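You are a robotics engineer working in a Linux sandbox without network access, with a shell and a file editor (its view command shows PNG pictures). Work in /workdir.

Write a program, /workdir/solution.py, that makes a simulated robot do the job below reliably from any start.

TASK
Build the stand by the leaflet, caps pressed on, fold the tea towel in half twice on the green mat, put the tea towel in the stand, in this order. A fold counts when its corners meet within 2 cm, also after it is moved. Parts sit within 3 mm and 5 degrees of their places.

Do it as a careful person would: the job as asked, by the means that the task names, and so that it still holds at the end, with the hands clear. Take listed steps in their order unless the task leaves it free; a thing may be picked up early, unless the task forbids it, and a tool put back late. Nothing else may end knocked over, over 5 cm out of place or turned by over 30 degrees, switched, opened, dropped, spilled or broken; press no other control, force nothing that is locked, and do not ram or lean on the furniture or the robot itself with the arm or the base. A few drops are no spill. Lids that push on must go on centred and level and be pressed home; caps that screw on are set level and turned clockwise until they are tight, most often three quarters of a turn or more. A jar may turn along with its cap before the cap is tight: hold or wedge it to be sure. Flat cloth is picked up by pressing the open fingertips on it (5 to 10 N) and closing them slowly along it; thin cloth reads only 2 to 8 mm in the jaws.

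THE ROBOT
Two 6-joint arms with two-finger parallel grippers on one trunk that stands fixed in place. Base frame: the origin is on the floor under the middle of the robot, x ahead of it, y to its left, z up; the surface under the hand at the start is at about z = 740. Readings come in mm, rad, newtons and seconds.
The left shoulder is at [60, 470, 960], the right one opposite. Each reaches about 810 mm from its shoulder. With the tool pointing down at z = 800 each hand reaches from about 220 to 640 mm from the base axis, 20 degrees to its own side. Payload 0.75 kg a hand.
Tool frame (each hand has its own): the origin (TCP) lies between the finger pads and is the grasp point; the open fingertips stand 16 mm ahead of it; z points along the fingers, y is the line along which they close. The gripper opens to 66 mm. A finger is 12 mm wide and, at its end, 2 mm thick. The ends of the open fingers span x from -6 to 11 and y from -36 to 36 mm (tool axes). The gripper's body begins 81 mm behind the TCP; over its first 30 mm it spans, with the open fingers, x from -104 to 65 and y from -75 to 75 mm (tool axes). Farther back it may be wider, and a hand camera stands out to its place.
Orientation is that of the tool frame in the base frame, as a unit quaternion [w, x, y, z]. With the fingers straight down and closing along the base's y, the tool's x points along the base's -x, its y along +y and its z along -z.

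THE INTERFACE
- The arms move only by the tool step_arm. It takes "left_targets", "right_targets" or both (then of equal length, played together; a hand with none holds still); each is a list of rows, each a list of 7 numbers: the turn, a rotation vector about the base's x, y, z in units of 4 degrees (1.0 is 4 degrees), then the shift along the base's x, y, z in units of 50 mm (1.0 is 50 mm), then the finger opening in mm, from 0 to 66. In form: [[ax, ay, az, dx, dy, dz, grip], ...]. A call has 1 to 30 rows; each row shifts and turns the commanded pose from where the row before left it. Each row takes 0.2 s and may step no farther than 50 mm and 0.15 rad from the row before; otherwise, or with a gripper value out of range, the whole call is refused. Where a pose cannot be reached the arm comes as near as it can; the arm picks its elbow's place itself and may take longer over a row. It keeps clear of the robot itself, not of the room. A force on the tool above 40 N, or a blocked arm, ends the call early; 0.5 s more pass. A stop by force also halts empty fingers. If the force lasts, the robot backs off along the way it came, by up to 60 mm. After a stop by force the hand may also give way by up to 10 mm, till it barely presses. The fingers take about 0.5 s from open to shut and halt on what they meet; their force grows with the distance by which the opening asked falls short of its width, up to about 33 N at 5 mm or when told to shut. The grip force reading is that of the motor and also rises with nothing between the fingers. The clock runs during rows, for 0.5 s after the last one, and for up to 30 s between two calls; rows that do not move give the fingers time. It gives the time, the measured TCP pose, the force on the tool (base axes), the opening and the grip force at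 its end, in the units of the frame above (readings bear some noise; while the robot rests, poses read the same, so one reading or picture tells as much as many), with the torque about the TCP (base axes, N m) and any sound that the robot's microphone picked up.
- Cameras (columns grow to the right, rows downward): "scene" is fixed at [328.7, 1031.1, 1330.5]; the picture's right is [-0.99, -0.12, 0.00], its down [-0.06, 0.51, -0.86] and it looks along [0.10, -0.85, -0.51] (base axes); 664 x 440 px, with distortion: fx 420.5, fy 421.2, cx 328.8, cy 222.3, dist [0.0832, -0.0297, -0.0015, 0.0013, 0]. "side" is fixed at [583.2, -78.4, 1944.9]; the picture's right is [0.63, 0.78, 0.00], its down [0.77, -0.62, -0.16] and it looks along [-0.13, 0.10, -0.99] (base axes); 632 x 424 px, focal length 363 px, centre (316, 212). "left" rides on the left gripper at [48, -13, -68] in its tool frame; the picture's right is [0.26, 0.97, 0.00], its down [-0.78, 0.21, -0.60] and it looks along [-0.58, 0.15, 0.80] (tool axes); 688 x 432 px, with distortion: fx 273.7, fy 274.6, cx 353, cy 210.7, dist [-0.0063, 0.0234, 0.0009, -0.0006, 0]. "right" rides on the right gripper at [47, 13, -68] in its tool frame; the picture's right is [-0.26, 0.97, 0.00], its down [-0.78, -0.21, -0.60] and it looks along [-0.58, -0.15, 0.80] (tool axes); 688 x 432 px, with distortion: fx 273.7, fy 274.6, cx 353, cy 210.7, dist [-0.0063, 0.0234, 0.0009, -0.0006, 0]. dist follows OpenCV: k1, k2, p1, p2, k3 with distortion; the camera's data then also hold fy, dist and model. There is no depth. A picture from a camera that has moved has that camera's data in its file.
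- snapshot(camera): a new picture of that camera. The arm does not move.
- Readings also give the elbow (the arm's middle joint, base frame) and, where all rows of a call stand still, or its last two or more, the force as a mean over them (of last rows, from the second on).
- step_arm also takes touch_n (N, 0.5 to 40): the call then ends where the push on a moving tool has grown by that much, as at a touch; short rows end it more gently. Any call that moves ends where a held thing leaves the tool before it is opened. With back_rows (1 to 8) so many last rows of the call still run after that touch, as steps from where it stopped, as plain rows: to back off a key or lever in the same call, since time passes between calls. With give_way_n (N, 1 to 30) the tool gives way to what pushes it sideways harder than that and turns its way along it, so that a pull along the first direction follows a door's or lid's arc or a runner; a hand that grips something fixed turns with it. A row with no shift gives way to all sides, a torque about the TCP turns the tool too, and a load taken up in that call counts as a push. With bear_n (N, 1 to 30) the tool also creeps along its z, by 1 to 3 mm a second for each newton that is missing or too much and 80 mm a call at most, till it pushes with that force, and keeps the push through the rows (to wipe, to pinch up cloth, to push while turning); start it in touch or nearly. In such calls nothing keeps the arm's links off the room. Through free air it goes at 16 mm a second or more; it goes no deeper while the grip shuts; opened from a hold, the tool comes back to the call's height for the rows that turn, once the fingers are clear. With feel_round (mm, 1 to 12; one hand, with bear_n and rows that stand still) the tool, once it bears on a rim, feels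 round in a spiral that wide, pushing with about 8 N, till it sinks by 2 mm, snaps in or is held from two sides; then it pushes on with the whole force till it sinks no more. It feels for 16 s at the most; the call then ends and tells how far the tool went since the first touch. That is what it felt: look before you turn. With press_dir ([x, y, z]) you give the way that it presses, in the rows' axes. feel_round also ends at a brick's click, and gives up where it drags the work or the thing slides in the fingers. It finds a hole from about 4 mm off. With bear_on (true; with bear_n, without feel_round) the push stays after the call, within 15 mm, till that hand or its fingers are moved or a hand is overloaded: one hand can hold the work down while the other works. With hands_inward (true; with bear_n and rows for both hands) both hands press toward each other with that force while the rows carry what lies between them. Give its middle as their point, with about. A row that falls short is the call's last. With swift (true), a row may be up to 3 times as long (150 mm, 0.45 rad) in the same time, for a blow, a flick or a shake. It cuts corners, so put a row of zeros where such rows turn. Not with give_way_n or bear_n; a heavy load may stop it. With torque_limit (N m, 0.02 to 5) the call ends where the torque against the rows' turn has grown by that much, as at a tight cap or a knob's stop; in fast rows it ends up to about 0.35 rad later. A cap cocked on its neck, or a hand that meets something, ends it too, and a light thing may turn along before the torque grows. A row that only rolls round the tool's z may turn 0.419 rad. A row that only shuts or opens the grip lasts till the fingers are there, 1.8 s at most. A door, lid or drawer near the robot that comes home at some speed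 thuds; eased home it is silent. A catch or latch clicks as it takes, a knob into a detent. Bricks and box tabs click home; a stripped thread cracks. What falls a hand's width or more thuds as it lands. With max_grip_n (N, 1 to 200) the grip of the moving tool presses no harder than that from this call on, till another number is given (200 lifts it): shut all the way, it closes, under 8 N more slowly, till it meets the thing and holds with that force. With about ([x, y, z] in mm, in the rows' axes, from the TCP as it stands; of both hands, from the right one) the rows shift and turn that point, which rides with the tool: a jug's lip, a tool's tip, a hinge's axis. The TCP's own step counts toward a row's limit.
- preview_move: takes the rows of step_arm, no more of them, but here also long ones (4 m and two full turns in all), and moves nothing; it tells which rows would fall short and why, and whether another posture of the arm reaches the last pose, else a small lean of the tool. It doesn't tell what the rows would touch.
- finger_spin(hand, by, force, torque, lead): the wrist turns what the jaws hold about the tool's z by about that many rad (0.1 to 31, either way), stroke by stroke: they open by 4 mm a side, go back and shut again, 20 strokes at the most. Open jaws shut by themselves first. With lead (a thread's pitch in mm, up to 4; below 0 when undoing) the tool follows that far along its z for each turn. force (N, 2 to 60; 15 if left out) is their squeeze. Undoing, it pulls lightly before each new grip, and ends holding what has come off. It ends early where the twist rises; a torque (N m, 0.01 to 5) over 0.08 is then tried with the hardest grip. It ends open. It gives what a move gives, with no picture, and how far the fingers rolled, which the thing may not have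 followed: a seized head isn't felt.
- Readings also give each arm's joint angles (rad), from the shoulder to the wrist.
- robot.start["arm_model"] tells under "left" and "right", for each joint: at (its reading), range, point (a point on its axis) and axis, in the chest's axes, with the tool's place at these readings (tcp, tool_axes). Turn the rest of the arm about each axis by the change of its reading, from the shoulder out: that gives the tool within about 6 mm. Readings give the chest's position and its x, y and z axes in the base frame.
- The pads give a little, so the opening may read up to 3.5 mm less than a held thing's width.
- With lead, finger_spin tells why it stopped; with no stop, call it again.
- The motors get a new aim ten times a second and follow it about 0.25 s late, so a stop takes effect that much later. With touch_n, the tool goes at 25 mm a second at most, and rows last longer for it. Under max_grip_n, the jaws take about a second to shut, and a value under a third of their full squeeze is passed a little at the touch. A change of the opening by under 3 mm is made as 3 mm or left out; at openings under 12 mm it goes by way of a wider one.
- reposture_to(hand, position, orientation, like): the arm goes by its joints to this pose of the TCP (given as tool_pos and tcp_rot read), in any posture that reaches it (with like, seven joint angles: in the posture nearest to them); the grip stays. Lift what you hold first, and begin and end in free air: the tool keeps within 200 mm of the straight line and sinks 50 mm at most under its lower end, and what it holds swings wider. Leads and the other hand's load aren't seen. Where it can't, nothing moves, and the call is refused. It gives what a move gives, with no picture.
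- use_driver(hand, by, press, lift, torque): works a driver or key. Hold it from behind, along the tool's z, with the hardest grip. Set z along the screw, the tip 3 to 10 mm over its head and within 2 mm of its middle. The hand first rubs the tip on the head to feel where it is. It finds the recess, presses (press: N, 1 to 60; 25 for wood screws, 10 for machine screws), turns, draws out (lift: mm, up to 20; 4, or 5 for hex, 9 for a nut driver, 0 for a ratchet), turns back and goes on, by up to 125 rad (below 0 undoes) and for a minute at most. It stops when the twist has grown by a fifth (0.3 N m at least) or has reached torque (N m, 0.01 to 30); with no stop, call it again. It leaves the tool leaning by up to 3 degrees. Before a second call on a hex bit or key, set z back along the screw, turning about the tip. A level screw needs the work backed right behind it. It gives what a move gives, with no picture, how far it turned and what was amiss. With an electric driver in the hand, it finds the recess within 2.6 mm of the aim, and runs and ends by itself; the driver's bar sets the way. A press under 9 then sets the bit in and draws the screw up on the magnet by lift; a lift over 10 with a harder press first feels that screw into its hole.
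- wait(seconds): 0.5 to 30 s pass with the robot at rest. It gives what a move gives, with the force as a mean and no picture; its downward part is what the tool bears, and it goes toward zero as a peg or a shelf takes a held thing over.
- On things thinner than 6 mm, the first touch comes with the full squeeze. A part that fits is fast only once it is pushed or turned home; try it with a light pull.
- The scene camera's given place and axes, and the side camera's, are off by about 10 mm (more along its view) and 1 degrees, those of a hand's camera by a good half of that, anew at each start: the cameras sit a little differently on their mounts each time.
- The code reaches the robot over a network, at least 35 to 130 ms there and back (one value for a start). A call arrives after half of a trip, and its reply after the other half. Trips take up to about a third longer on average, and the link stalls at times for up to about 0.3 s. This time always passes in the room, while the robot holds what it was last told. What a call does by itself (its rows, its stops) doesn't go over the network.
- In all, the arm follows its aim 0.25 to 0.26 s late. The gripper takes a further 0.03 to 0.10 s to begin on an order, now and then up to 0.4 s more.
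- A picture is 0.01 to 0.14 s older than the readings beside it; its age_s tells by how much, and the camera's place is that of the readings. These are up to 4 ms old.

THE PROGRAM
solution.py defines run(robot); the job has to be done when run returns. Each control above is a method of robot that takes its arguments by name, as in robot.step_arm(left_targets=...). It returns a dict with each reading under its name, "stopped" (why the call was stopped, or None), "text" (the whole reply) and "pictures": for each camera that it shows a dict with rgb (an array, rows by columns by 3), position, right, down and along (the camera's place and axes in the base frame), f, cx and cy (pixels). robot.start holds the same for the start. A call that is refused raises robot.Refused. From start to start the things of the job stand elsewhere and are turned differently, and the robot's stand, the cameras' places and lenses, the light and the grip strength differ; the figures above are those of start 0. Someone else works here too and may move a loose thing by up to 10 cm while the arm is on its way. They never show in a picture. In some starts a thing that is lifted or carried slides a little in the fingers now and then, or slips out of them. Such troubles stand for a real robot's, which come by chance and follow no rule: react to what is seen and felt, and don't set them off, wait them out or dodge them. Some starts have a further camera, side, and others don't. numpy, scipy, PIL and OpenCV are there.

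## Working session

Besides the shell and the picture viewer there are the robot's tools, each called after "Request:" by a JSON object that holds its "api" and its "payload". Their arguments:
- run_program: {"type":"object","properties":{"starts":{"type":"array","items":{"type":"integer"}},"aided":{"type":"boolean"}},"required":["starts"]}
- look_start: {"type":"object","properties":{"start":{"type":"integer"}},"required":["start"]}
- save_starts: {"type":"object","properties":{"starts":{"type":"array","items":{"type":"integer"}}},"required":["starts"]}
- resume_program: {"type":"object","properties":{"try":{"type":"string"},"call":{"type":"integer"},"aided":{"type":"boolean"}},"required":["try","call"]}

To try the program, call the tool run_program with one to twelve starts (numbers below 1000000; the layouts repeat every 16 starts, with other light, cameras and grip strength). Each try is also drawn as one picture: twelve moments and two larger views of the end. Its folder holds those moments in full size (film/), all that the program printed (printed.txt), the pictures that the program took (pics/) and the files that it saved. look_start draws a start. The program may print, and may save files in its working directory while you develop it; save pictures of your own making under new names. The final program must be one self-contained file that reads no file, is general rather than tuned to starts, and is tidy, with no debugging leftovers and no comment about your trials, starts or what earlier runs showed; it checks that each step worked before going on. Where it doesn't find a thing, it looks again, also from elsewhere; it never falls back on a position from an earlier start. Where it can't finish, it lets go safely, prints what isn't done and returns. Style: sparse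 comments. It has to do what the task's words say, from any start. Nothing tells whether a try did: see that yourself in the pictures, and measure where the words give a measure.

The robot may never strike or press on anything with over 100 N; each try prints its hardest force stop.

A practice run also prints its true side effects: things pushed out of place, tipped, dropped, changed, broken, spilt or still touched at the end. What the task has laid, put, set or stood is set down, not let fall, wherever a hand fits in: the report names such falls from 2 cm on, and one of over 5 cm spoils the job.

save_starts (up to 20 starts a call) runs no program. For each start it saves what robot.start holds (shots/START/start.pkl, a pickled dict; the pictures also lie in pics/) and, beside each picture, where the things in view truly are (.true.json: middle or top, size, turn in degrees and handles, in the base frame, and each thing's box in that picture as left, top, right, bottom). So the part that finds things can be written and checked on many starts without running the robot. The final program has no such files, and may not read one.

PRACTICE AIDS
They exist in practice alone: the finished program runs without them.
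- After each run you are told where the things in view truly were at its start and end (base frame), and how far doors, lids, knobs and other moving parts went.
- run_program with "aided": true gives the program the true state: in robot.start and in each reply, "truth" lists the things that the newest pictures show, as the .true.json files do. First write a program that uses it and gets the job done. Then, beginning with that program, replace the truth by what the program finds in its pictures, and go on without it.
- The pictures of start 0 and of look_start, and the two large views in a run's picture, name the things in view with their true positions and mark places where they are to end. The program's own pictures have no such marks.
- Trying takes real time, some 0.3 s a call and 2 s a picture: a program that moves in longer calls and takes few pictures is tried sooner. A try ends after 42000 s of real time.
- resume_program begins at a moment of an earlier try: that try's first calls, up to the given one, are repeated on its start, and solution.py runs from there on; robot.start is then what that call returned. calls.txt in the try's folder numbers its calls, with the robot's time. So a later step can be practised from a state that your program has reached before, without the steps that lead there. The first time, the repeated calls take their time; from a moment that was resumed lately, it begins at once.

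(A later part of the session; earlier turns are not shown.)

```bash
cd /workdir/dev && grep -E "TOWEL|PEEK|slide|covered|CHECKPOINT mak|STAND" ../runs/122_start155/log.txt | head -12 | cut -c1-170; sed -n 135,420p ../src/h_towel.py; S=0.7 python3 t68.py 122_start155:towel:3,4,-3,-2
```

```text
PEEK 61 towel [[274,176,741],[357,-210,762],[629,-169,741],[547,223,741]] gaps [273,47,0] [272,41,-21]
   covered 1 0 0
   covered -1 0 2
TOWEL [453.   0. 741.] 10.0 0.75 home [454.    33.88 741.  ]
PEEK 76 towel [[274,176,741],[357,-210,762],[629,-169,741],[547,223,741]] gaps [273,47,0] [272,41,-21]
   slide [-10.4    1.75   0.17] [-0.72 -2.62  0.29] 294.53
TOWEL [459.  33. 741.] 8.0 0.73 home [454.    33.88 741.  ]
PEEK 100 towel [[297,217,741],[362,-176,741],[605,-144,741],[571,244,741]] gaps [274,27,0] [243,32,0]
   slide [-9.95  2.7   0.38] [ 0.59 -4.36  0.33] 297.25
TOWEL [450.  33. 741.] 0.0 0.7 home [454.    33.88 741.  ]
PEEK 124 towel [[307,234,741],[351,-165,741],[582,-165,741],[584,233,741]] gaps [277,-1,0] [231,0,0]
CHECKPOINT making room 130 t 223.9
        holds = {arm: self.pinch_corner(arm, towel) for arm in self.arms}
        span, length = norm((self.left.goal - self.right.goal)[:2, 3]), 2 * TOWEL[0] - P['ahead']
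        edge = frame([self.mat[0, 3] - 12, self.lane() - 10, CLOTH])

        def both(*stops):
            """Each stop: where the held edge is, from where it is to end, its height and the added pitch and roll."""
            return {arm: [over(arm, apply(edge, [x - ahead, arm.side * span / 2, height]), bearing(edge[:, 0]),
                               min(pitch + rad(lean), rad(38)), arm.side * rad(roll)) for x, height, lean, roll in stops]
                    for arm, (pitch, ahead) in holds.items()}

        lift = both((95, length, 35, 0))
        self.move_together({arm: [shifted(arm.goal, [-40, 0, 120])] + lift[arm] for arm in self.arms}, speed=120)
        for _ in range(8):
            span += 8
            self.move_together(both((95, length, 35, 0)))
            reached = (tips(self.left) - tips(self.right))[1]
            if span - reached > 4:
                break
        span = reached
        say('span', span, self.left.opening, self.right.opening); peek(self, 'hang')  #dev
        self.move_together(both((75, length - 70, 30, 0), (-20, 145, 15, 0), (-104, 140, 5, 0)), speed=80)
        edge = shifted(edge, [-8, 10, 0])
        stops = (-80, 80, 25, 0), (-35, 44, 35, 0)
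        for look in range(4):
            self.move_together(both(*stops), speed=80)
            expected = apply(edge, [[0, TOWEL[1], 0], [0, -TOWEL[1], 0]])
            corners, shares = self.far_corners(edge, (16, 30), 16 if look and shares.min() > 0.45 else 40, 'edge')
            corners = np.where(shares[:, None] > 0.45, corners, expected + 6 * edge[:3, 0])
            edge = frame(corners.mean(0), rz(bearing(corners[0] - corners[1]) - np.pi / 2))
            if look and shares.min() > 0.45:
                break
            stops = (-10, 28, 28, 0),
        self.strip = edge @ frame([-HALF_WIDTH, 0, 0])
        edge = edge @ frame([-1.5, 14, 0], rz(rad(-1.9)))
        self.move_together(both((0, 24, 5, P['roll']), (1, 8, 0, P['roll'] / 2)), speed=60)
        self.move_together(both((1, -2, 0, 0)), speed=30)
        span += 64
        self.move_together(both((1, -2, 0, 0)), speed=20, pressing=True, grips=dict.fromkeys(self.arms, PINCH))
        say('released', edge[:2, 3], float(deg(bearing(edge[:, 0]))), *[(arm.pose - arm.goal)[:3, 3] for arm in self.arms])  #dev
        self.move_together({arm: [raised(arm.pose, 15), leaned(arm, raised(arm.goal, 130))] for arm in self.arms}, speed=80)
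        peek(self, 'laid1')  #dev
        for arm in self.arms: self.look(arm, apply(edge, [-10, arm.side * 185, 0]), -0.3 * arm.side, 140, 14, 8, 'near1')  #dev
        self.free_hands()

    def slide(self, stops, spots, force=4.0):
        """Presses the fingertips on spots of the towel, {arm: spot}, and takes it, taut, through three level poses."""
        start, between, end = stops

        def poses(height, stretch, *places):
            return {arm: [over(arm, apply(place, spot + [0, arm.side * stretch, height]), 0) for place in places]
                    for arm, spot in spots.items()}

        for arm in spots:
            self.travel(arm, *poses(45, 0, start)[arm], *poses(14, 0, start)[arm], opening=0)
        self.move_together(poses(2, 0, start), speed=30)
        self.move_together(poses(2, P['taut'], start, *[blend(between, end, share) for share in np.linspace(0, 1, 5)]),
                           speed=50, push=dict.fromkeys(spots, -force * UP))
        say('   slide', *[tips(arm) - apply(end, spot) for arm, spot in spots.items()], float(norm(tips(self.left) - tips(self.right))))  #dev
        for arm in spots:
            arm.goal = arm.pose
        self.move_together({arm: [raised(arm.pose, 15), leaned(arm, raised(arm.pose, 70))] for arm in spots}, speed=80)
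        for arm in spots:
            self.rest(arm)

    def measure_end(self, arm, guess, half=HALF_WIDTH):
        """The end of the folded towel near guess, with x pointing out of it, and half its width."""
        for _ in range(2):
            spot = apply(guess, [-15, 0, 0])
            view = self.cloth([self.look(arm, spot, arm.natural_heading(spot), 280, 14, 12, 'end')])
            found = [view.corner(guess @ frame([0, side * half, 0]), side, (45, 45), 45, 18) for side in (1, -1)]
            (first, second), share = (corner[:3, 3] for corner, _ in found), min(share for _, share in found)
            say('END', arm.name, first, second, float(norm(first - second)), float(deg(bearing(first - second))) - 90, float(share)); peek(self, 'end')  #dev
            if share > 0.5 and abs(norm(first - second) / 2 - half) < 12:
                return frame((first + second) / 2, rz(bearing(first - second) - np.pi / 2)), norm(first - second) / 2
            guess = frame((first + second) / 2, guess[:3, :3])
        raise Trouble('an end of the towel is not where it was')

    def scoop(self, arm, edge):
        """Gathers both layers at an edge, whose x points into the cloth.

        One finger pins them while the other pushes them up into a ridge; the jaws shut on that just off the mat.
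        """
        opening, half_shut = P['scoop2'], P['switch']
        inward, pin = edge[:3, 0], apply(edge, [opening - P['outside'], 0, 0])
        heading = handy(arm, pin, bearing(edge[:, 1]))
        pitch, push = max(least_pitch(arm, spot, heading) for spot in (pin, edge[:3, 3])), {arm: -P['force2'] * UP}
        poses = [frame(pin, spin(np.cross(inward, UP) * rad(3.2 - 2.4 * width / opening))) @ tip_pose(-width / 2 * inward, heading, pitch)
                 for width in np.linspace(opening, half_shut, 14)]
        self.travel(arm, raised(poses[0], 50), raised(poses[0], 14), opening=opening)
        self.settle(arm, within=2)
        self.move(arm, poses[0], speed=30)
        self.move_together({arm: poses[:1] * 3}, speed=0, push=push)
        say('PRESSED', tips(arm) - apply(arm.goal, TIP * UP), 'tilt', float(deg(arm.pose[2, 1]) * np.sign(arm.pose[:3, 1] @ inward)))  #dev
        self.move_together({arm: poses[1:]}, speed=0, grips={arm: half_shut}, push=push)
        for height in P['ups']:
            # The ridge's top can wedge at the upper end of the pads.
            self.move_together({arm: [tip_pose(pin - 9 * inward + height * UP, heading, pitch)] * 4}, speed=0, grips={arm: 18})
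            self.move_together({arm: [shifted(arm.goal, step * inward) for step in np.linspace(1.5, 9, 6)]}, speed=0, grips={arm: 0})
            width = self.jaws(arm, 0, 2)
            say('SCOOP', float(height), np.r_[arm.opening, arm.force, tips(arm) - apply(arm.goal, TIP * UP)]); peek(self, 'scooped')  #dev
            if width < 6:
                break
        self.move(arm, raised(arm.goal, 10), speed=60)
        if arm.opening < 1:
            raise Trouble(f'the {arm.name} hand missed the towel')

    def fold_across(self):
        """The right hand lays the right end on the left one, which the left hand watches."""
        arm, hem = self.right, P['hem2']
        near, half = self.measure_end(arm, self.strip @ frame([0, -TOWEL[1], 0], rz(-np.pi / 2)))
        near = near @ HALF_TURN
        self.scoop(arm, near @ frame([0, -P['across2'], 0]))
        far = near @ frame([P['reach'], 0, 0])

        def path(*stops):
            """Each stop: where the held end is from the far one, its height and the hand's roll."""
            return [over(arm, apply(far, [x - hem, -P['aim2'], height]), bearing(far[:, 0]) - np.pi / 2, 0, rad(roll))
                    for x, height, roll in stops]

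        self.move(arm, *path((-225, 60, 0), (-265, 110, 0), (-235, 120, 0), (-180, 140, 0), (-130, 120, 10)), speed=80)
        far, half = self.measure_end(self.left, far)
        with contextlib.suppress(Trouble):
            self.even_out(far @ frame([0, -half, 0], rz(-np.pi / 2)), 2)
            far, half = self.measure_end(self.left, far)
        say('FAR', apply(inverse(near), far[:3, 3]), float(deg(bearing(far[:, 0]) - bearing(near[:, 0]))), arm.opening)  #dev
        watch(self, self.left, apply(far, [-25, -10, 15]), bearing(-far[:, 0]) + 0.2, 250, 45)  #dev
        roll, low = P['roll2'], P['low']
        self.move(arm, *path((-60, 80, 0), (-25, 45, roll), (-6, 24, roll), (0, 14, roll)), speed=60)
        self.settle(arm, within=2, tries=3)
        peek(self, 'low')  #dev
        self.move(arm, *path((0, low, roll)), speed=30)
        rise = OPEN / 2 * abs(arm.goal[2, 1])
        self.move_together({arm: [raised(arm.goal, rise)]}, speed=4, grips={arm: OPEN})
        self.jaws(arm, OPEN, 2)
        peek(self, 'opened')  #dev
        self.move(arm, shifted(arm.pose, -15 * arm.pose[:3, 2]), leaned(arm, shifted(arm.goal, -70 * arm.goal[:3, 2])), speed=60)
        peek(self, 'left')  #dev
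        self.folded = far @ frame([-FOLDED[1], 0, 0], rz(-np.pi / 2))

    def smooth(self):
        """The right hand holds the fold down while the left one strokes the hem flat."""
        far = self.folded @ frame([0, FOLDED[1], 0], ACROSS)
        heading = bearing(far[:, 0])
        self.watcher = None  #dev
        pin = over(self.right, apply(far, [-171, 0, 1.7]), heading - np.pi / 2, 0, rad(25))
        self.right.grip = 8
        self.travel(self.right, raised(pin, 70), raised(pin, 25), height=CLOTH + 80)
        self.move(self.right, raised(pin, 4), speed=30)
        self.move_together({self.right: [raised(pin, 4)] * 3}, speed=0, push={self.right: -P['pin'] * UP})
        for y, start, height in P['lanes']:
            poses = [tip_pose(apply(far, [x, y, z]), heading + np.pi, rad(35))
                     for x, z in ((-20, 60), (start, 55), (start, height + 4), (start + 15, height), (-8, height), (-8, 55))]
            self.move(self.left, *poses[:3])
            self.settle(self.left, within=2, tries=3)
            self.move(self.left, *poses[3:5], speed=40)
            say('STROKE', tips(self.left) - apply(self.left.goal, TIP * UP), tips(self.right) - apply(self.right.goal, TIP * UP))  #dev
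            self.move(self.left, poses[5])
            peek(self, 'combed')  #dev
        self.move(self.left, shifted(self.left.goal, [0, 80, 60]))
        self.move(self.right, raised(self.right.pose, 15), raised(pin, 70), speed=60)
        watch(self, self.left, apply(far, [-25, -10, 15]), bearing(-far[:, 0]) + 0.2, 250, 45); peek(self, 'done'); self.watcher = None  #dev
        self.rest(self.right)

    def match_corners(self):
        self.even_out(self.folded @ frame([*FOLDED, 0]), 4)
        watch(self, self.left, apply(self.folded, [10, 75, 15]), -np.pi / 2 + 0.2, 250, 45); peek(self, 'jogged'); self.watcher = None  #dev
        self.rest(self.left)

    def even_out(self, corner, layers):
        """Brings the top layer up to the end of those under it, at the far corner of the left end."""
        arm, axes = self.left, corner[:3, :3]
        for attempt in range(4):
            view = self.cloth([self.look(arm, apply(corner, [-15, -10, 0]), 0, 230, 16, 4, 'open')])
            corner, share = view.corner(corner, 1, (50, 30), 40)
            corner = frame(corner[:3, 3], axes)
            end, short = view.shortfall(corner)
            say('OPEN', layers, corner[:2, 3], float(share), 'short', float(short)); peek(self, f'jog{layers}')  #dev
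            if share < 0.35 or short > 40:
                raise Trouble('the layers of the towel do not lie on each other')
            if short < 6 or attempt == 3:
                break
            self.jog(arm, corner @ frame([-18, end, 0]), short, P['rub'][layers])

    def jog(self, arm, end, travel, thickness):
        """One finger stands on the mat as a stop beyond the end, along its y, and the other rubs the top layer toward it."""
        stop, heading, push = apply(end, [0, P['stop'], -1]), bearing(end[:, 0]), {arm: -8 * UP}
        widths = np.linspace(travel + 19, 16, 9)
        for pitch in rad(np.arange(0, 36, 2.5)):
            poses = [frame(stop, spin(-end[:3, 0] * thickness / (width + 2))) @ tip_pose(-width / 2 * end[:3, 1], heading, pitch)
                     for width in widths]
            if arm.margin(poses[0]) > 0.08:
                break
        self.travel(arm, raised(poses[0], 50), raised(poses[0], 18), opening=widths[0])
        self.settle(arm, within=1.5)
        self.move(arm, poses[0], speed=30)
        self.move_together({arm: poses[:1] * 3}, speed=0, push=push)
        self.move_together({arm: poses[1:] + poses[-1:]}, speed=0, grips={arm: widths[-1]}, push=push)
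        say('JOG', tips(arm) - apply(arm.goal, TIP * UP), float(deg(pitch)), arm.opening); self.shoot(arm, 'jog')  #dev
        self.move_together({arm: [raised(arm.pose, 15), raised(arm.pose, 60)]}, speed=40, grips={arm: 40})

    def find_folded(self):
        """Brings the folded towel's pose up to date: x points to its open side and y to its open end."""
        shots = [self.look(self.right, self.folded[:3, 3] + [x, 0, 0], 0.3, 340, 12, 8, 'folded') for x in (-70, 70)]
        pose, share = self.cloth(shots).whole(FOLDED)
        say('FOLDED', pose[:3, 3], float(deg(bearing(pose[:, 0]))), float(share), 'moved', (inverse(self.folded) @ pose)[:2, 3])  #dev
        if share < 0.4:
            raise Trouble('the folded towel was not found')
        self.folded = pose if pose[:3, 0] @ self.folded[:3, 0] > 0 else pose @ HALF_TURN

    def steer(self, arm, end):
        """Presses the open fingertips on the folded towel and takes it to another level pose."""
        start, spot = self.folded, [-20, -35, 4]
        turn = wrap(bearing(end[:, 0]) - bearing(start[:, 0]))
        heading = arm.natural_heading(apply(start, spot)) - 0.2
        stops = [(apply(blend(start, end, share), spot), heading + 1.12 * share * turn) for share in np.linspace(0, 1, 5)]
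        pitch = max(rad(10), *(least_pitch(arm, *stop) for stop in stops))
        poses, push = [tip_pose(*stop, pitch) for stop in stops], {arm: -P['twist'] * UP}
        self.travel(arm, raised(poses[0], 70), raised(poses[0], 16), opening=OPEN)
        self.move(arm, poses[0], speed=30)
        self.move_together({arm: poses[:1] * 2}, speed=0, push=push)
        self.folded = end
        self.move_together({arm: poses[1:]}, speed=60, push=push)
        for _ in range(2):
            short = at_height((poses[-1] - arm.pose)[:3, 3], 0)
            say('   steer', short)  #dev
            if 3 < norm(short) < 25:
                self.move_together({arm: [shifted(arm.goal, 0.8 * short)]}, speed=30, push=push)
        arm.goal = arm.pose
        self.move(arm, raised(arm.pose, 15), leaned(arm, raised(arm.pose, 120)), speed=80)

    def take_closed_corner(self, arm):
        """Sweeps the corner where both folds meet together from its two sides."""
        corner = self.folded @ frame([*-FOLDED, 0]) @ HALF_TURN
        shot = self.look(arm, apply(corner, [-25, -25, 0]), bearing(corner[:, 0]) + 0.8, 230, 13, 12, 'closed')
        corner, share = self.cloth([shot]).corner(corner, 1, (90, 70), 40, 18)
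        say('CLOSED', corner[:3, 3], float(deg(bearing(-corner[:, 0]))), float(share), 'moved', apply(inverse(self.folded), corner[:3, 3])[:2] + FOLDED)  #dev
        if share < 0.35:
            raise Trouble('the closed corner of the towel is not where it was')
        corner = corner @ frame(axes=rz(np.pi / 4))
        pose, push = tip_pose(apply(corner, [-P['bite'], 0, 0]), bearing(corner[:, 0])), {arm: -8 * UP}
        self.travel(arm, raised(pose, 50), raised(pose, 18), opening=OPEN)
        self.settle(arm, within=1.5)
        self.move(arm, raised(pose, 2), speed=30)
        self.move_together({arm: [pose] * 3}, speed=0, push=push)
        self.move_together({arm: [pose] * 27}, speed=0, grips={arm: 0}, push=push)
        self.jaws(arm, 0, 2)
        say('SCOOP3', np.r_[arm.opening, arm.force, tips(arm) - apply(arm.goal, TIP * UP)]); peek(self, 'stow')  #dev
        self.move(arm, raised(pose, 15), speed=60)
        if arm.opening < 1:
            raise Trouble(f'the {arm.name} hand missed the towel')
        self.move(arm, shifted(pose, 11 * corner[:3, 0] + 80 * UP), speed=60)

    def stow(self):
        """Draws the towel by its closed corner over the left wall and round into the far right corner of the stand."""
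        self.measure_stand()
        arm, ahead = self.right, bearing(self.stand[:, 0])
        way = np.pi / 2 + 0.7 * max(ahead, 0)
        self.find_folded()
        self.steer(arm, frame(at_height(apply(self.stand, [-5, DOWEL_Y, 0]) + 190 * toward(way), CLOTH), rz(way - rad(55))))
        peek(self, 'steered')  #dev
        self.take_closed_corner(arm)
        first = heading_of(arm.goal)
        turn = wrap(ahead - np.pi / 4 - first)
        watch(self, self.left, apply(self.stand, [-10, 130, 20]), -1.2, 400, 45)  #dev
        self.move(arm, *[tip_pose(apply(self.stand, stop), first + share * turn, rad(5)) for *stop, share in P['stops']], speed=60)
        peek(self, 'stow')  #dev
        self.move_together({arm: [raised(arm.goal, 1)] * 8}, speed=0, grips={arm: 50})
        self.move(arm, raised(arm.goal, 110), speed=80)
        peek(self, 'stowed'); self.watcher = None; self.rest(self.left)  #dev

    def tidy(self):
        """Slides the towel in the stand until its open side is clear of the wall."""
        arm, place = self.right, self.stand @ frame([4, -10, 1], ACROSS)
        for attempt in range(3):
            shots = [self.look(arm, self.stand[:3, 3], bearing(self.stand[:, 0]) + turn, 330, 16, 8, 'stowed') for turn in (1.3, -0.2)]
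            self.folded, share = find_towel_in(self.stand, shots)
            corners = apply(inverse(self.stand) @ self.folded, [[FOLDED[0], side * FOLDED[1], 0] for side in (-1, 1)])
            say('INSIDE', (inverse(self.stand) @ self.folded)[:2, 3], float(deg(bearing((inverse(self.stand) @ self.folded)[:, 0]))), float(share), corners[:, :2].ravel()); peek(self, 'tidy')  #dev
            if share < 0.3:
                raise Trouble('the towel does not lie in the stand')
            if (np.abs(corners[:, :2]) < [112, 69 + 8 * attempt]).all():
                self.rest(arm)
                return
            self.steer(arm, place)
        raise Trouble('the towel does not lie clear of the walls')
```

View /workdir/view/a.png

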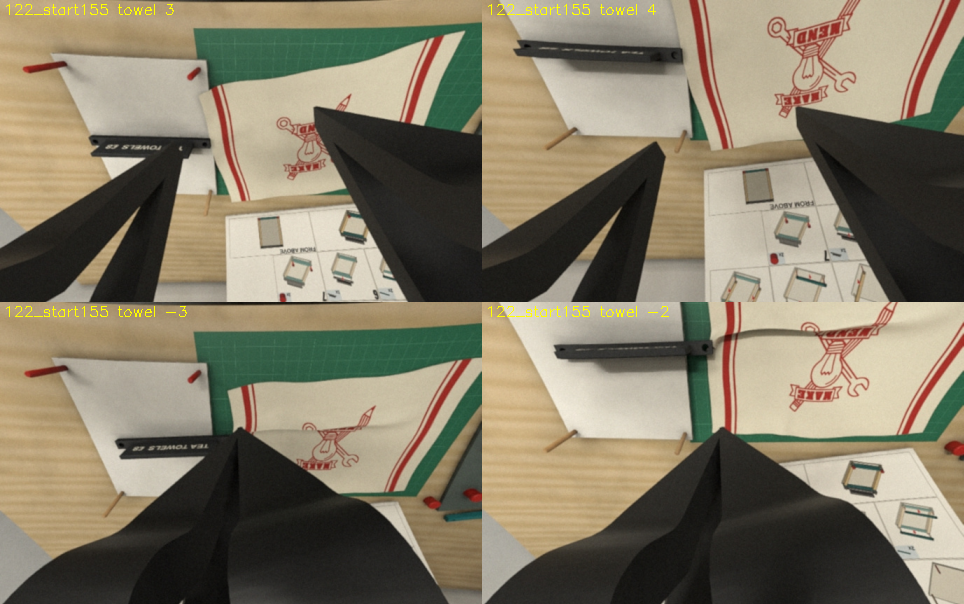

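```bash
cd /workdir/dev && python3 t69.py "price board" 122_start155 079_start27 076_start27 | cut -c1-330; ls -d ../runs/*start{11,27,43,59,75,91,107,123,139,155} 2>/dev/null | tr '\n' ' '; python3 - <<'E'
from lib import *
S=shots('122_start155',None,False); ims=[];lab=[]
for s in S:
    b=[t for t in s.truth or [] if t['name']=='price board']
    if not b or s.n>165 or s.arm.name!='right': continue
    T=frame(b[0]['centre'],rz(rad(b[0]['yaw']))); e=apply(T,[-110,0,-20])
    d=norm(e-s.camera[:3,3]); u,v=s.project(e).astype(int)
    if lookup(s.clear,[[u,v]],cv2.INTER_NEAREST)[0]:
        h=int(45*274/d); c=cv2.getRectSubPix(s.rgb,(2*h,2*h),(float(u),float(v))); ims.append(cv2.resize(c,(260,260),interpolation=cv2.INTER_CUBIC)); lab.append(f'{s.n} {s.tag} {d:.0f}')
grid(ims,cols=5,labels=lab)
E
```

```text
s/122_start155 [(4,([446,-311,778],-92)),(86,([445,-274,778],-92)),(109,([440,-265,778],-88)),(159,([439,-502,766],179)),(618,([439,-502,767],179)),(620,([337,-248,886],-178)),(626,([574,-314,851],-91)),(629,([574,-315,835],-91)),(636,([574,-315,823],-91))]
ns/079_start27 [(4,([446,-311,778],-92)),(70,([408,-265,778],-76)),(120,([439,-504,766],178))]
ns/076_start27 [(4,([446,-311,778],-92)),(69,([395,-288,759],-79))]
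../runs/023_start11 ../runs/036_start11 ../runs/076_start27 ../runs/079_start27 ../runs/111_start11 ../runs/122_start155 
```

View /workdir/view/a.png

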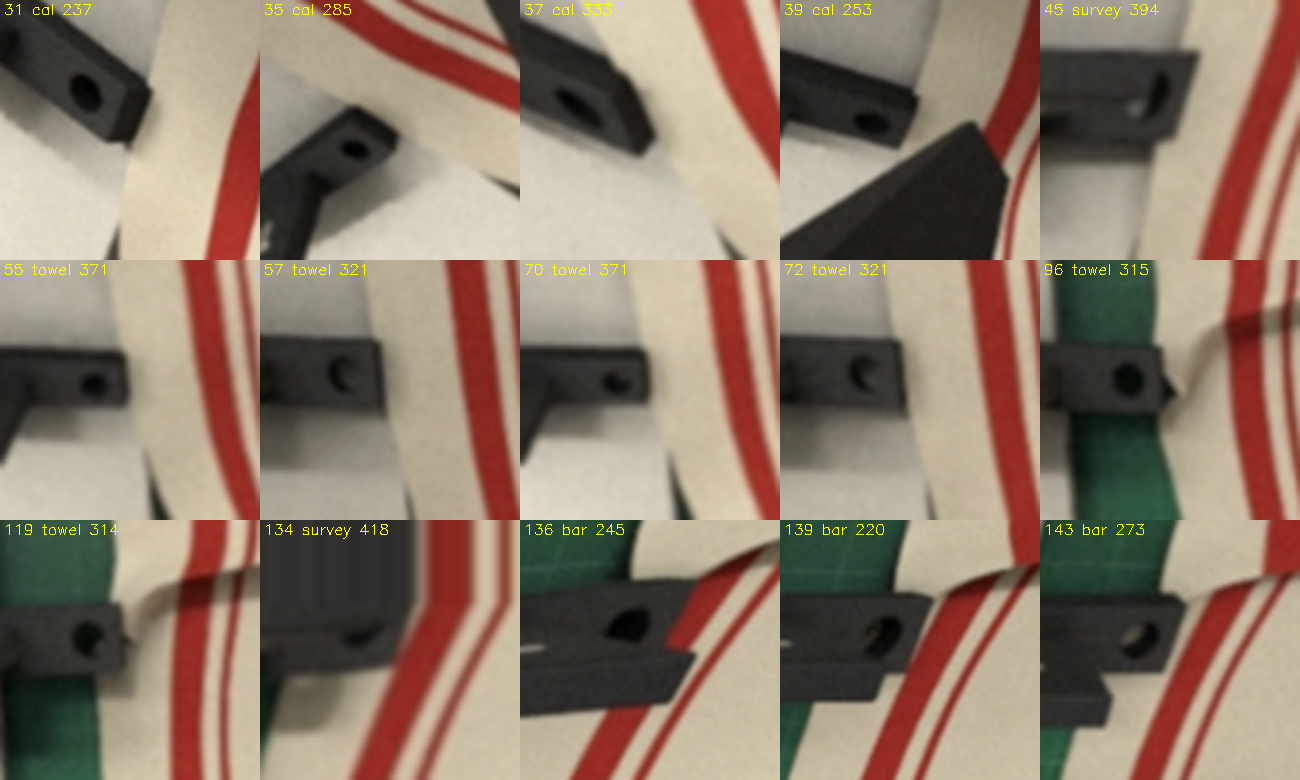

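```bash
cd /workdir && python3 - <<'E'
exec(open('dev/ed.py').read())
sub('src/h_towel.py',('''            overlap = 135 - apply(inverse(self.stand) @ towel, [[x, -TOWEL[1], 0] for x in (-TOWEL[0], TOWEL[0])])[:, 1].min()
            self.slide([towel, shifted(towel, max(overlap, 0) * self.stand[:3, 1]), home], spots)

    def free_towel(self):
''','''            self.slide([towel, shifted(towel, max(22 - self.gap_to_base(towel), 0) * self.stand[:3, 1]), home], spots)

    def gap_to_base(self, towel):
        return apply(inverse(self.stand) @ towel, [[x, -TOWEL[1], 0] for x in (-TOWEL[0], TOWEL[0])])[:, 1].min() - 113

    def hold_down(self, arm, pose, force):
        self.travel(arm, raised(pose, 70), raised(pose, 21), height=CLOTH + 80)
        self.move(arm, pose, speed=30)
        self.move_together({arm: [pose] * 3}, speed=0, push={arm: -force * UP})

    def clear_base(self):
        """Parks the price board. A towel that reaches onto the base may cling to it, and is held down meanwhile."""
        self.survey_stand()
        towel = self.free_towel()
        if self.gap_to_base(towel) < 5:
            spot = apply(towel, [10, 60, 0])
            self.hold_down(self.left, over(self.left, spot, self.left.natural_heading(spot), rad(10)), 12)
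        self.park_board()
        peek(self, 'parked')  #dev
        self.move(self.left, raised(self.left.pose, 15), speed=60)
        self.free_hands()

    def free_towel(self):
        """Frees the far corners; returns the towel's pose."""
'''),('''for arm in self.arms):
                return
        raise Trouble('a corner''','''for arm in self.arms):
                return towel
        raise Trouble('a corner'''),
('''        pin = over(self.right, apply(far, [-171, 0, 1.7]), heading - np.pi / 2, 0, rad(25))
        self.right.grip = 8
        self.travel(self.right, raised(pin, 70), raised(pin, 25), height=CLOTH + 80)
        self.move(self.right, raised(pin, 4), speed=30)
        self.move_together({self.right: [raised(pin, 4)] * 3}, speed=0, push={self.right: -P['pin'] * UP})
''','''        pin = over(self.right, apply(far, [-171, 0, 5.7]), heading - np.pi / 2, 0, rad(25))
        self.right.grip = 8
        self.hold_down(self.right, pin, 8)
'''),("raised(pin, 70), speed=60)","raised(pin, 66), speed=60)"),(" pin=8,",""),
('''        self.move_together({arm: [raised(arm.pose, 15), leaned(arm, raised(arm.pose, 70))] for arm in spots}, speed=80)
        for arm in spots:
''','''        self.move_together({arm: [raised(arm.pose, 15), leaned(arm, raised(arm.pose, 70))] for arm in spots}, speed=80)
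        for arm in spots:
            arm.grip = OPEN
'''))
sub('src/i_run.py',("('making room', self.make_room), ('clearing the base', self.park_board)]","('clearing the base', self.clear_base), ('making room', self.make_room)]"),
('''        self.survey_stand()
        self.free_towel()
''',''))
E
cat > dev/e59.py <<'E'
def run(robot):
    try:
        job = Job(robot)
        job.work(job.steps()[:3 if start_number() % 16 == 11 else 1])
        if start_number() % 16 != 11:
            job.survey_stand(); job.rest(job.right); job.survey_parts()
            far = max(job.slats, key=lambda s: norm(s[1][:2, 3] - job.left.shoulder[:2]) * (s[2] > 0.6))
            job.slats = [far]
            job.attempt(lambda: job.pass_slat(far[0])); job.shoot(job.left, 'x')
    except Exception:
        say(traceback.format_exc())
E
python3 dev/build.py dev/devtools.py dev/e59.py
```

```text
(no output)
```

Request:
{"api": "run_program", "payload": {"starts": [155,27,145,152,25,151,29], "aided": true}}

```text
start 155: the program ran to its end; ended at 257 s after 168 calls; force stops 0; side effects: none; picture: runs/126_start155/film.png
truly, at the start (base frame, mm): stand middle [446.0, -311.0, 779.0], turned -92.0 degrees; long slat middle [307.0, 431.0, 754.0], turned -80.0 degrees; long slat middle [349.0, 439.0, 754.0], turned -80.0 degrees; long slat middle [391.0, 447.0, 754.0], turned -80.0 degrees; long slat middle [433.0, 455.0, 754.0], turned -80.0 degrees; short slat middle [468.0, 502.0, 754.0], turned -80.0 degrees; short slat middle [510.0, 510.0, 754.0], turned -80.0 degrees; short slat middle [552.0, 517.0, 754.0], turned -80.0 degrees; short slat middle [639.0, 470.0, 751.0], turned -72.0 degrees; price board middle [446.0, -311.0, 778.0], turned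 -92.0 degrees; dowel cap middle [578.0, 361.0, 758.0], turned 63.0 degrees; dowel cap middle [614.0, 301.0, 749.0], turned -111.0 degrees; tea towel middle [456.0, 2.0, 741.0], its own corners [[274.0, 176.0, 741.0], [357.0, -210.0, 762.0], [629.0, -169.0, 741.0], [547.0, 223.0, 741.0]], 100% lying open; green mat top [435.0, 30.0, 740.0], turned -90.0 degrees; stand top [446.0, -311.0, 752.0], turned -92.0 degrees
truly, at the end (base frame, mm): stand middle [446.0, -311.0, 779.0], turned -92.0 degrees; long slat middle [307.0, 431.0, 754.0], turned -80.0 degrees; long slat middle [349.0, 439.0, 754.0], turned -80.0 degrees; long slat middle [391.0, 447.0, 754.0], turned -80.0 degrees; long slat middle [433.0, 455.0, 754.0], turned -80.0 degrees; short slat middle [468.0, 502.0, 754.0], turned -80.0 degrees; short slat middle [510.0, 510.0, 754.0], turned -80.0 degrees; short slat middle [552.0, 517.0, 754.0], turned -80.0 degrees; short slat middle [639.0, 470.0, 751.0], turned -72.0 degrees; price board middle [437.0, -504.0, 766.0], turned 178.0 degrees; dowel cap middle [578.0, 361.0, 758.0], turned 63.0 degrees; dowel cap middle [614.0, 301.0, 749.0], turned -111.0 degrees; tea towel middle [464.0, -8.0, 755.0], its own corners [[283.0, 34.0, 741.0], [542.0, 3.0, 744.0], [505.0, -122.0, 741.0], [505.0, 150.0, 741.0]], 41% lying open; green mat top [435.0, 30.0, 740.0], turned -90.0 degrees; stand top [446.0, -311.0, 752.0], turned -92.0 degrees; slat board middle [454.0, 459.0, 744.0], turned -80.0 degrees
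Stopped at making room: the towel does not lie open. Not done: making room.

start 27: the program ran to its end; ended at 242 s after 166 calls; force stops 0; side effects: none; picture: runs/126_start27/film.png
truly, at the start (base frame, mm): stand middle [446.0, -311.0, 779.0], turned -92.0 degrees; long slat middle [307.0, 431.0, 754.0], turned -80.0 degrees; long slat middle [349.0, 439.0, 754.0], turned -80.0 degrees; long slat middle [391.0, 447.0, 754.0], turned -80.0 degrees; long slat middle [433.0, 454.0, 754.0], turned -80.0 degrees; short slat middle [468.0, 502.0, 754.0], turned -80.0 degrees; short slat middle [510.0, 509.0, 754.0], turned -80.0 degrees; short slat middle [552.0, 517.0, 754.0], turned -80.0 degrees; short slat middle [639.0, 469.0, 751.0], turned -72.0 degrees; price board middle [446.0, -311.0, 778.0], turned -92.0 degrees; dowel cap middle [578.0, 361.0, 758.0], turned 63.0 degrees; dowel cap middle [614.0, 301.0, 749.0], turned -111.0 degrees; tea towel middle [456.0, 2.0, 741.0], its own corners [[274.0, 176.0, 741.0], [357.0, -210.0, 762.0], [628.0, -169.0, 741.0], [547.0, 223.0, 741.0]], 100% lying open; green mat top [435.0, 30.0, 740.0], turned -90.0 degrees; stand top [446.0, -311.0, 752.0], turned -92.0 degrees; slat board middle [455.0, 458.0, 744.0], turned -80.0 degrees
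truly, at the end (base frame, mm): stand middle [446.0, -311.0, 779.0], turned -92.0 degrees; long slat middle [307.0, 431.0, 754.0], turned -80.0 degrees; long slat middle [349.0, 439.0, 754.0], turned -80.0 degrees; long slat middle [391.0, 447.0, 754.0], turned -80.0 degrees; long slat middle [433.0, 454.0, 754.0], turned -80.0 degrees; short slat middle [468.0, 502.0, 754.0], turned -80.0 degrees; short slat middle [510.0, 509.0, 754.0], turned -80.0 degrees; short slat middle [552.0, 517.0, 754.0], turned -80.0 degrees; short slat middle [639.0, 469.0, 751.0], turned -72.0 degrees; price board middle [437.0, -503.0, 766.0], turned 178.0 degrees; dowel cap middle [578.0, 361.0, 758.0], turned 63.0 degrees; dowel cap middle [614.0, 301.0, 749.0], turned -111.0 degrees; tea towel middle [461.0, -5.0, 753.0], its own corners [[281.0, 27.0, 741.0], [504.0, 54.0, 763.0], [446.0, -58.0, 775.0], [516.0, 146.0, 741.0]], 42% lying open; green mat top [435.0, 30.0, 740.0], turned -90.0 degrees; stand top [446.0, -311.0, 752.0], turned -92.0 degrees; slat board middle [455.0, 458.0, 744.0], turned -80.0 degrees
Stopped at making room: the towel does not lie open. Not done: making room.

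start 145: the program ran to its end; ended at 166 s after 106 calls; force stops 0; side effects: none; picture: runs/126_start145/film.png
truly, at the start (base frame, mm): stand middle [416.0, -447.0, 779.0], turned -88.0 degrees; long slat middle [296.0, 313.0, 755.0], turned -88.0 degrees; long slat middle [339.0, 314.0, 755.0], turned -88.0 degrees; long slat middle [381.0, 316.0, 755.0], turned -88.0 degrees; long slat middle [424.0, 317.0, 755.0], turned -88.0 degrees; short slat middle [466.0, 358.0, 755.0], turned -88.0 degrees; short slat middle [746.0, 321.0, 745.0], turned 77.0 degrees; short slat middle [554.0, 219.0, 755.0], turned -89.0 degrees; short slat middle [638.0, 433.0, 745.0], turned -80.0 degrees; price board middle [416.0, -447.0, 778.0], turned -88.0 degrees; dowel cap middle [470.0, 206.0, 759.0], turned -132.0 degrees; dowel cap middle [596.0, 245.0, 759.0], turned -10.0 degrees; tea towel middle [420.0, -58.0, 741.0], its own corners [[224.0, 101.0, 741.0], [339.0, -283.0, 741.0], [607.0, -213.0, 741.0], [492.0, 171.0, 740.0]], 100% lying open; green mat top [435.0, -70.0, 740.0], turned -90.0 degrees; stand top [416.0, -447.0, 752.0], turned -88.0 degrees; stand leaflet middle [720.0, -97.0, 873.0], turned -90.0 degrees
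truly, at the end (base frame, mm): stand middle [416.0, -447.0, 779.0], turned -88.0 degrees; long slat middle [296.0, 313.0, 755.0], turned -88.0 degrees; long slat middle [339.0, 314.0, 755.0], turned -88.0 degrees; long slat middle [381.0, 316.0, 755.0], turned -88.0 degrees; long slat middle [424.0, 317.0, 755.0], turned -88.0 degrees; short slat middle [466.0, 358.0, 755.0], turned -88.0 degrees; short slat middle [273.0, -20.0, 747.0], turned 90.0 degrees; short slat middle [554.0, 219.0, 755.0], turned -89.0 degrees; short slat middle [626.0, 436.0, 745.0], turned -90.0 degrees; price board middle [416.0, -447.0, 778.0], turned -88.0 degrees; dowel cap middle [470.0, 206.0, 759.0], turned -132.0 degrees; dowel cap middle [596.0, 245.0, 759.0], turned -10.0 degrees; tea towel middle [420.0, -58.0, 741.0], its own corners [[224.0, 101.0, 741.0], [339.0, -283.0, 741.0], [607.0, -213.0, 741.0], [492.0, 171.0, 740.0]], 100% lying open; green mat top [435.0, -70.0, 740.0], turned -90.0 degrees; stand top [416.0, -447.0, 752.0], turned -88.0 degrees; slat board middle [446.0, 317.0, 745.0], turned -88.0 degrees

start 152: the program ran to its end; ended at 132 s after 78 calls; force stops 0; side effects: none; picture: runs/126_start152/film.png
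truly, at the start (base frame, mm): stand middle [429.0, -386.0, 779.0], turned -69.0 degrees; long slat middle [285.0, 395.0, 754.0], turned -90.0 degrees; long slat middle [328.0, 395.0, 754.0], turned -90.0 degrees; long slat middle [731.0, 380.0, 745.0], turned 57.0 degrees; long slat middle [413.0, 395.0, 754.0], turned -90.0 degrees; short slat middle [456.0, 435.0, 754.0], turned -90.0 degrees; short slat middle [500.0, 463.0, 754.0], turned -95.0 degrees; short slat middle [542.0, 435.0, 754.0], turned -90.0 degrees; short slat middle [585.0, 435.0, 754.0], turned -90.0 degrees; price board middle [429.0, -386.0, 778.0], turned -69.0 degrees; dowel cap middle [480.0, 270.0, 758.0], turned -90.0 degrees; dowel cap middle [523.0, 274.0, 758.0], turned 10.0 degrees; tea towel middle [408.0, -51.0, 741.0], its own corners [[208.0, 103.0, 737.0], [332.0, -279.0, 741.0], [599.0, -202.0, 741.0], [474.0, 179.0, 741.0]], 100% lying open; green mat top [435.0, -20.0, 740.0], turned -90.0 degrees; stand top [429.0, -386.0, 752.0], turned -69.0 degrees; slat board middle [435.0, 395.0, 744.0], turned -90.0 degrees
truly, at the end (base frame, mm): stand middle [429.0, -386.0, 779.0], turned -69.0 degrees; long slat middle [285.0, 395.0, 754.0], turned -90.0 degrees; long slat middle [328.0, 395.0, 754.0], turned -90.0 degrees; long slat middle [671.0, 422.0, 750.0], turned 62.0 degrees; long slat middle [413.0, 395.0, 754.0], turned -90.0 degrees; short slat middle [456.0, 435.0, 754.0], turned -90.0 degrees; short slat middle [500.0, 463.0, 754.0], turned -95.0 degrees; short slat middle [542.0, 435.0, 754.0], turned -90.0 degrees; short slat middle [585.0, 435.0, 754.0], turned -90.0 degrees; price board middle [429.0, -386.0, 778.0], turned -69.0 degrees; dowel cap middle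 [480.0, 270.0, 758.0], turned -90.0 degrees; dowel cap middle [523.0, 274.0, 758.0], turned 10.0 degrees; tea towel middle [408.0, -51.0, 741.0], its own corners [[208.0, 103.0, 737.0], [332.0, -279.0, 741.0], [599.0, -202.0, 741.0], [474.0, 179.0, 741.0]], 100% lying open; green mat top [435.0, -20.0, 740.0], turned -90.0 degrees; stand top [429.0, -386.0, 752.0], turned -69.0 degrees; slat board middle [435.0, 395.0, 744.0], turned -90.0 degrees

start 25: the program ran to its end; ended at 168 s after 105 calls; force stops 0; side effects: none; picture: runs/126_start25/film.png
truly, at the start (base frame, mm): stand middle [501.0, -383.0, 779.0], turned -77.0 degrees; long slat middle [338.0, 394.0, 754.0], turned -93.0 degrees; long slat middle [381.0, 392.0, 754.0], turned -93.0 degrees; long slat middle [423.0, 390.0, 754.0], turned -93.0 degrees; long slat middle [466.0, 388.0, 754.0], turned -93.0 degrees; short slat middle [511.0, 426.0, 754.0], turned -93.0 degrees; short slat middle [754.0, 363.0, 745.0], turned 103.0 degrees; short slat middle [596.0, 421.0, 754.0], turned -93.0 degrees; short slat middle [639.0, 419.0, 754.0], turned -93.0 degrees; price board middle [501.0, -383.0, 778.0], turned -77.0 degrees; dowel cap middle [548.0, 357.0, 758.0], turned 177.0 degrees; dowel cap middle [642.0, 241.0, 758.0], turned -170.0 degrees; tea towel middle [525.0, -4.0, 741.0], its own corners [[364.0, 190.0, 741.0], [401.0, -208.0, 741.0], [677.0, -194.0, 741.0], [640.0, 206.0, 741.0]], 100% lying open; green mat top [485.0, -20.0, 740.0], turned -90.0 degrees; stand top [501.0, -383.0, 752.0], turned -77.0 degrees; slat board middle [488.0, 387.0, 744.0], turned -93.0 degrees
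truly, at the end (base frame, mm): stand middle [501.0, -383.0, 779.0], turned -77.0 degrees; long slat middle [338.0, 394.0, 754.0], turned -93.0 degrees; long slat middle [381.0, 392.0, 754.0], turned -93.0 degrees; long slat middle [423.0, 390.0, 754.0], turned -93.0 degrees; long slat middle [466.0, 388.0, 754.0], turned -93.0 degrees; short slat middle [511.0, 426.0, 754.0], turned -93.0 degrees; short slat middle [324.0, -5.0, 745.0], turned 90.0 degrees; short slat middle [596.0, 422.0, 754.0], turned -93.0 degrees; short slat middle [639.0, 419.0, 754.0], turned -93.0 degrees; price board middle [501.0, -383.0, 778.0], turned -77.0 degrees; dowel cap middle [548.0, 357.0, 758.0], turned 177.0 degrees; dowel cap middle [642.0, 241.0, 758.0], turned -170.0 degrees; tea towel middle [525.0, -4.0, 741.0], its own corners [[364.0, 190.0, 741.0], [401.0, -208.0, 741.0], [677.0, -194.0, 741.0], [640.0, 206.0, 741.0]], 100% lying open; green mat top [485.0, -20.0, 740.0], turned -90.0 degrees; stand top [501.0, -383.0, 752.0], turned -77.0 degrees; slat board middle [488.0, 387.0, 744.0], turned -93.0 degrees

start 151: the program ran to its end; ended at 148 s after 86 calls; force stops 0; side effects: none; picture: runs/126_start151/film.png
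truly, at the start (base frame, mm): stand middle [449.0, -460.0, 779.0], turned -70.0 degrees; long slat middle [282.0, 308.0, 754.0], turned -89.0 degrees; long slat middle [325.0, 309.0, 754.0], turned -89.0 degrees; long slat middle [368.0, 309.0, 754.0], turned -89.0 degrees; long slat middle [411.0, 310.0, 754.0], turned -89.0 degrees; short slat middle [453.0, 350.0, 754.0], turned -89.0 degrees; short slat middle [496.0, 351.0, 754.0], turned -89.0 degrees; short slat middle [539.0, 351.0, 754.0], turned -89.0 degrees; short slat middle [745.0, 324.0, 745.0], turned -96.0 degrees; price board middle [449.0, -460.0, 778.0], turned -70.0 degrees; dowel cap middle [508.0, 181.0, 758.0], turned -2.0 degrees; dowel cap middle [688.0, 157.0, 749.0], turned 123.0 degrees; tea towel middle [411.0, -118.0, 741.0], its own corners [[320.0, 117.0, 741.0], [229.0, -273.0, 741.0], [496.0, -346.0, 741.0], [588.0, 44.0, 741.0]], 100% lying open; green mat top [435.0, -120.0, 740.0], turned -90.0 degrees; stand top [449.0, -460.0, 752.0], turned -70.0 degrees; slat board middle [432.0, 310.0, 744.0], turned -89.0 degrees
truly, at the end (base frame, mm): stand middle [449.0, -460.0, 779.0], turned -70.0 degrees; long slat middle [282.0, 308.0, 754.0], turned -89.0 degrees; long slat middle [325.0, 309.0, 754.0], turned -89.0 degrees; long slat middle [368.0, 309.0, 754.0], turned -89.0 degrees; long slat middle [411.0, 310.0, 754.0], turned -89.0 degrees; short slat middle [453.0, 350.0, 754.0], turned -89.0 degrees; short slat middle [496.0, 351.0, 754.0], turned -89.0 degrees; short slat middle [539.0, 351.0, 754.0], turned -89.0 degrees; short slat middle [276.0, -33.0, 747.0], turned -90.0 degrees; price board middle [449.0, -460.0, 778.0], turned -70.0 degrees; dowel cap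 middle [508.0, 181.0, 758.0], turned -2.0 degrees; dowel cap middle [688.0, 157.0, 749.0], turned 123.0 degrees; tea towel middle [411.0, -118.0, 741.0], its own corners [[320.0, 117.0, 741.0], [228.0, -269.0, 741.0], [495.0, -347.0, 741.0], [588.0, 44.0, 741.0]], 100% lying open; green mat top [435.0, -120.0, 740.0], turned -90.0 degrees; stand top [449.0, -460.0, 752.0], turned -70.0 degrees; slat board middle [432.0, 310.0, 744.0], turned -89.0 degrees

start 29: the program ran to its end; ended at 157 s after 101 calls; force stops 0; side effects: none; picture: runs/126_start29/film.png
truly, at the start (base frame, mm): stand middle [410.0, -343.0, 779.0], turned -89.0 degrees; long slat middle [281.0, 477.0, 754.0], turned -93.0 degrees; long slat middle [324.0, 475.0, 754.0], turned -93.0 degrees; long slat middle [367.0, 472.0, 754.0], turned -93.0 degrees; long slat middle [409.0, 470.0, 754.0], turned -93.0 degrees; short slat middle [746.0, 437.0, 745.0], turned 68.0 degrees; short slat middle [497.0, 506.0, 754.0], turned -93.0 degrees; short slat middle [539.0, 504.0, 754.0], turned -93.0 degrees; short slat middle [582.0, 502.0, 754.0], turned -93.0 degrees; price board middle [410.0, -343.0, 778.0], turned -89.0 degrees; dowel cap middle [452.0, 323.0, 758.0], turned -36.0 degrees; dowel cap middle [568.0, 324.0, 758.0], turned 119.0 degrees; tea towel middle [412.0, -16.0, 741.0], its own corners [[233.0, 162.0, 741.0], [308.0, -231.0, 742.0], [582.0, -190.0, 741.0], [507.0, 205.0, 741.0]], 100% lying open; green mat top [435.0, 30.0, 740.0], turned -90.0 degrees; stand top [410.0, -343.0, 752.0], turned -89.0 degrees
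truly, at the end (base frame, mm): stand middle [410.0, -343.0, 779.0], turned -89.0 degrees; long slat middle [281.0, 477.0, 754.0], turned -93.0 degrees; long slat middle [324.0, 475.0, 754.0], turned -93.0 degrees; long slat middle [367.0, 472.0, 754.0], turned -93.0 degrees; long slat middle [409.0, 470.0, 754.0], turned -93.0 degrees; short slat middle [278.0, 8.0, 747.0], turned -90.0 degrees; short slat middle [497.0, 506.0, 754.0], turned -93.0 degrees; short slat middle [539.0, 504.0, 754.0], turned -93.0 degrees; short slat middle [582.0, 502.0, 754.0], turned -93.0 degrees; price board middle [410.0, -343.0, 778.0], turned -89.0 degrees; dowel cap middle [452.0, 323.0, 758.0], turned -36.0 degrees; dowel cap middle [568.0, 324.0, 758.0], turned 119.0 degrees; tea towel middle [412.0, -16.0, 741.0], its own corners [[233.0, 162.0, 741.0], [308.0, -231.0, 742.0], [582.0, -190.0, 741.0], [507.0, 205.0, 741.0]], 100% lying open; green mat top [435.0, 30.0, 740.0], turned -90.0 degrees; stand top [410.0, -343.0, 752.0], turned -89.0 degrees; slat board middle [431.0, 469.0, 744.0], turned -93.0 degrees
```

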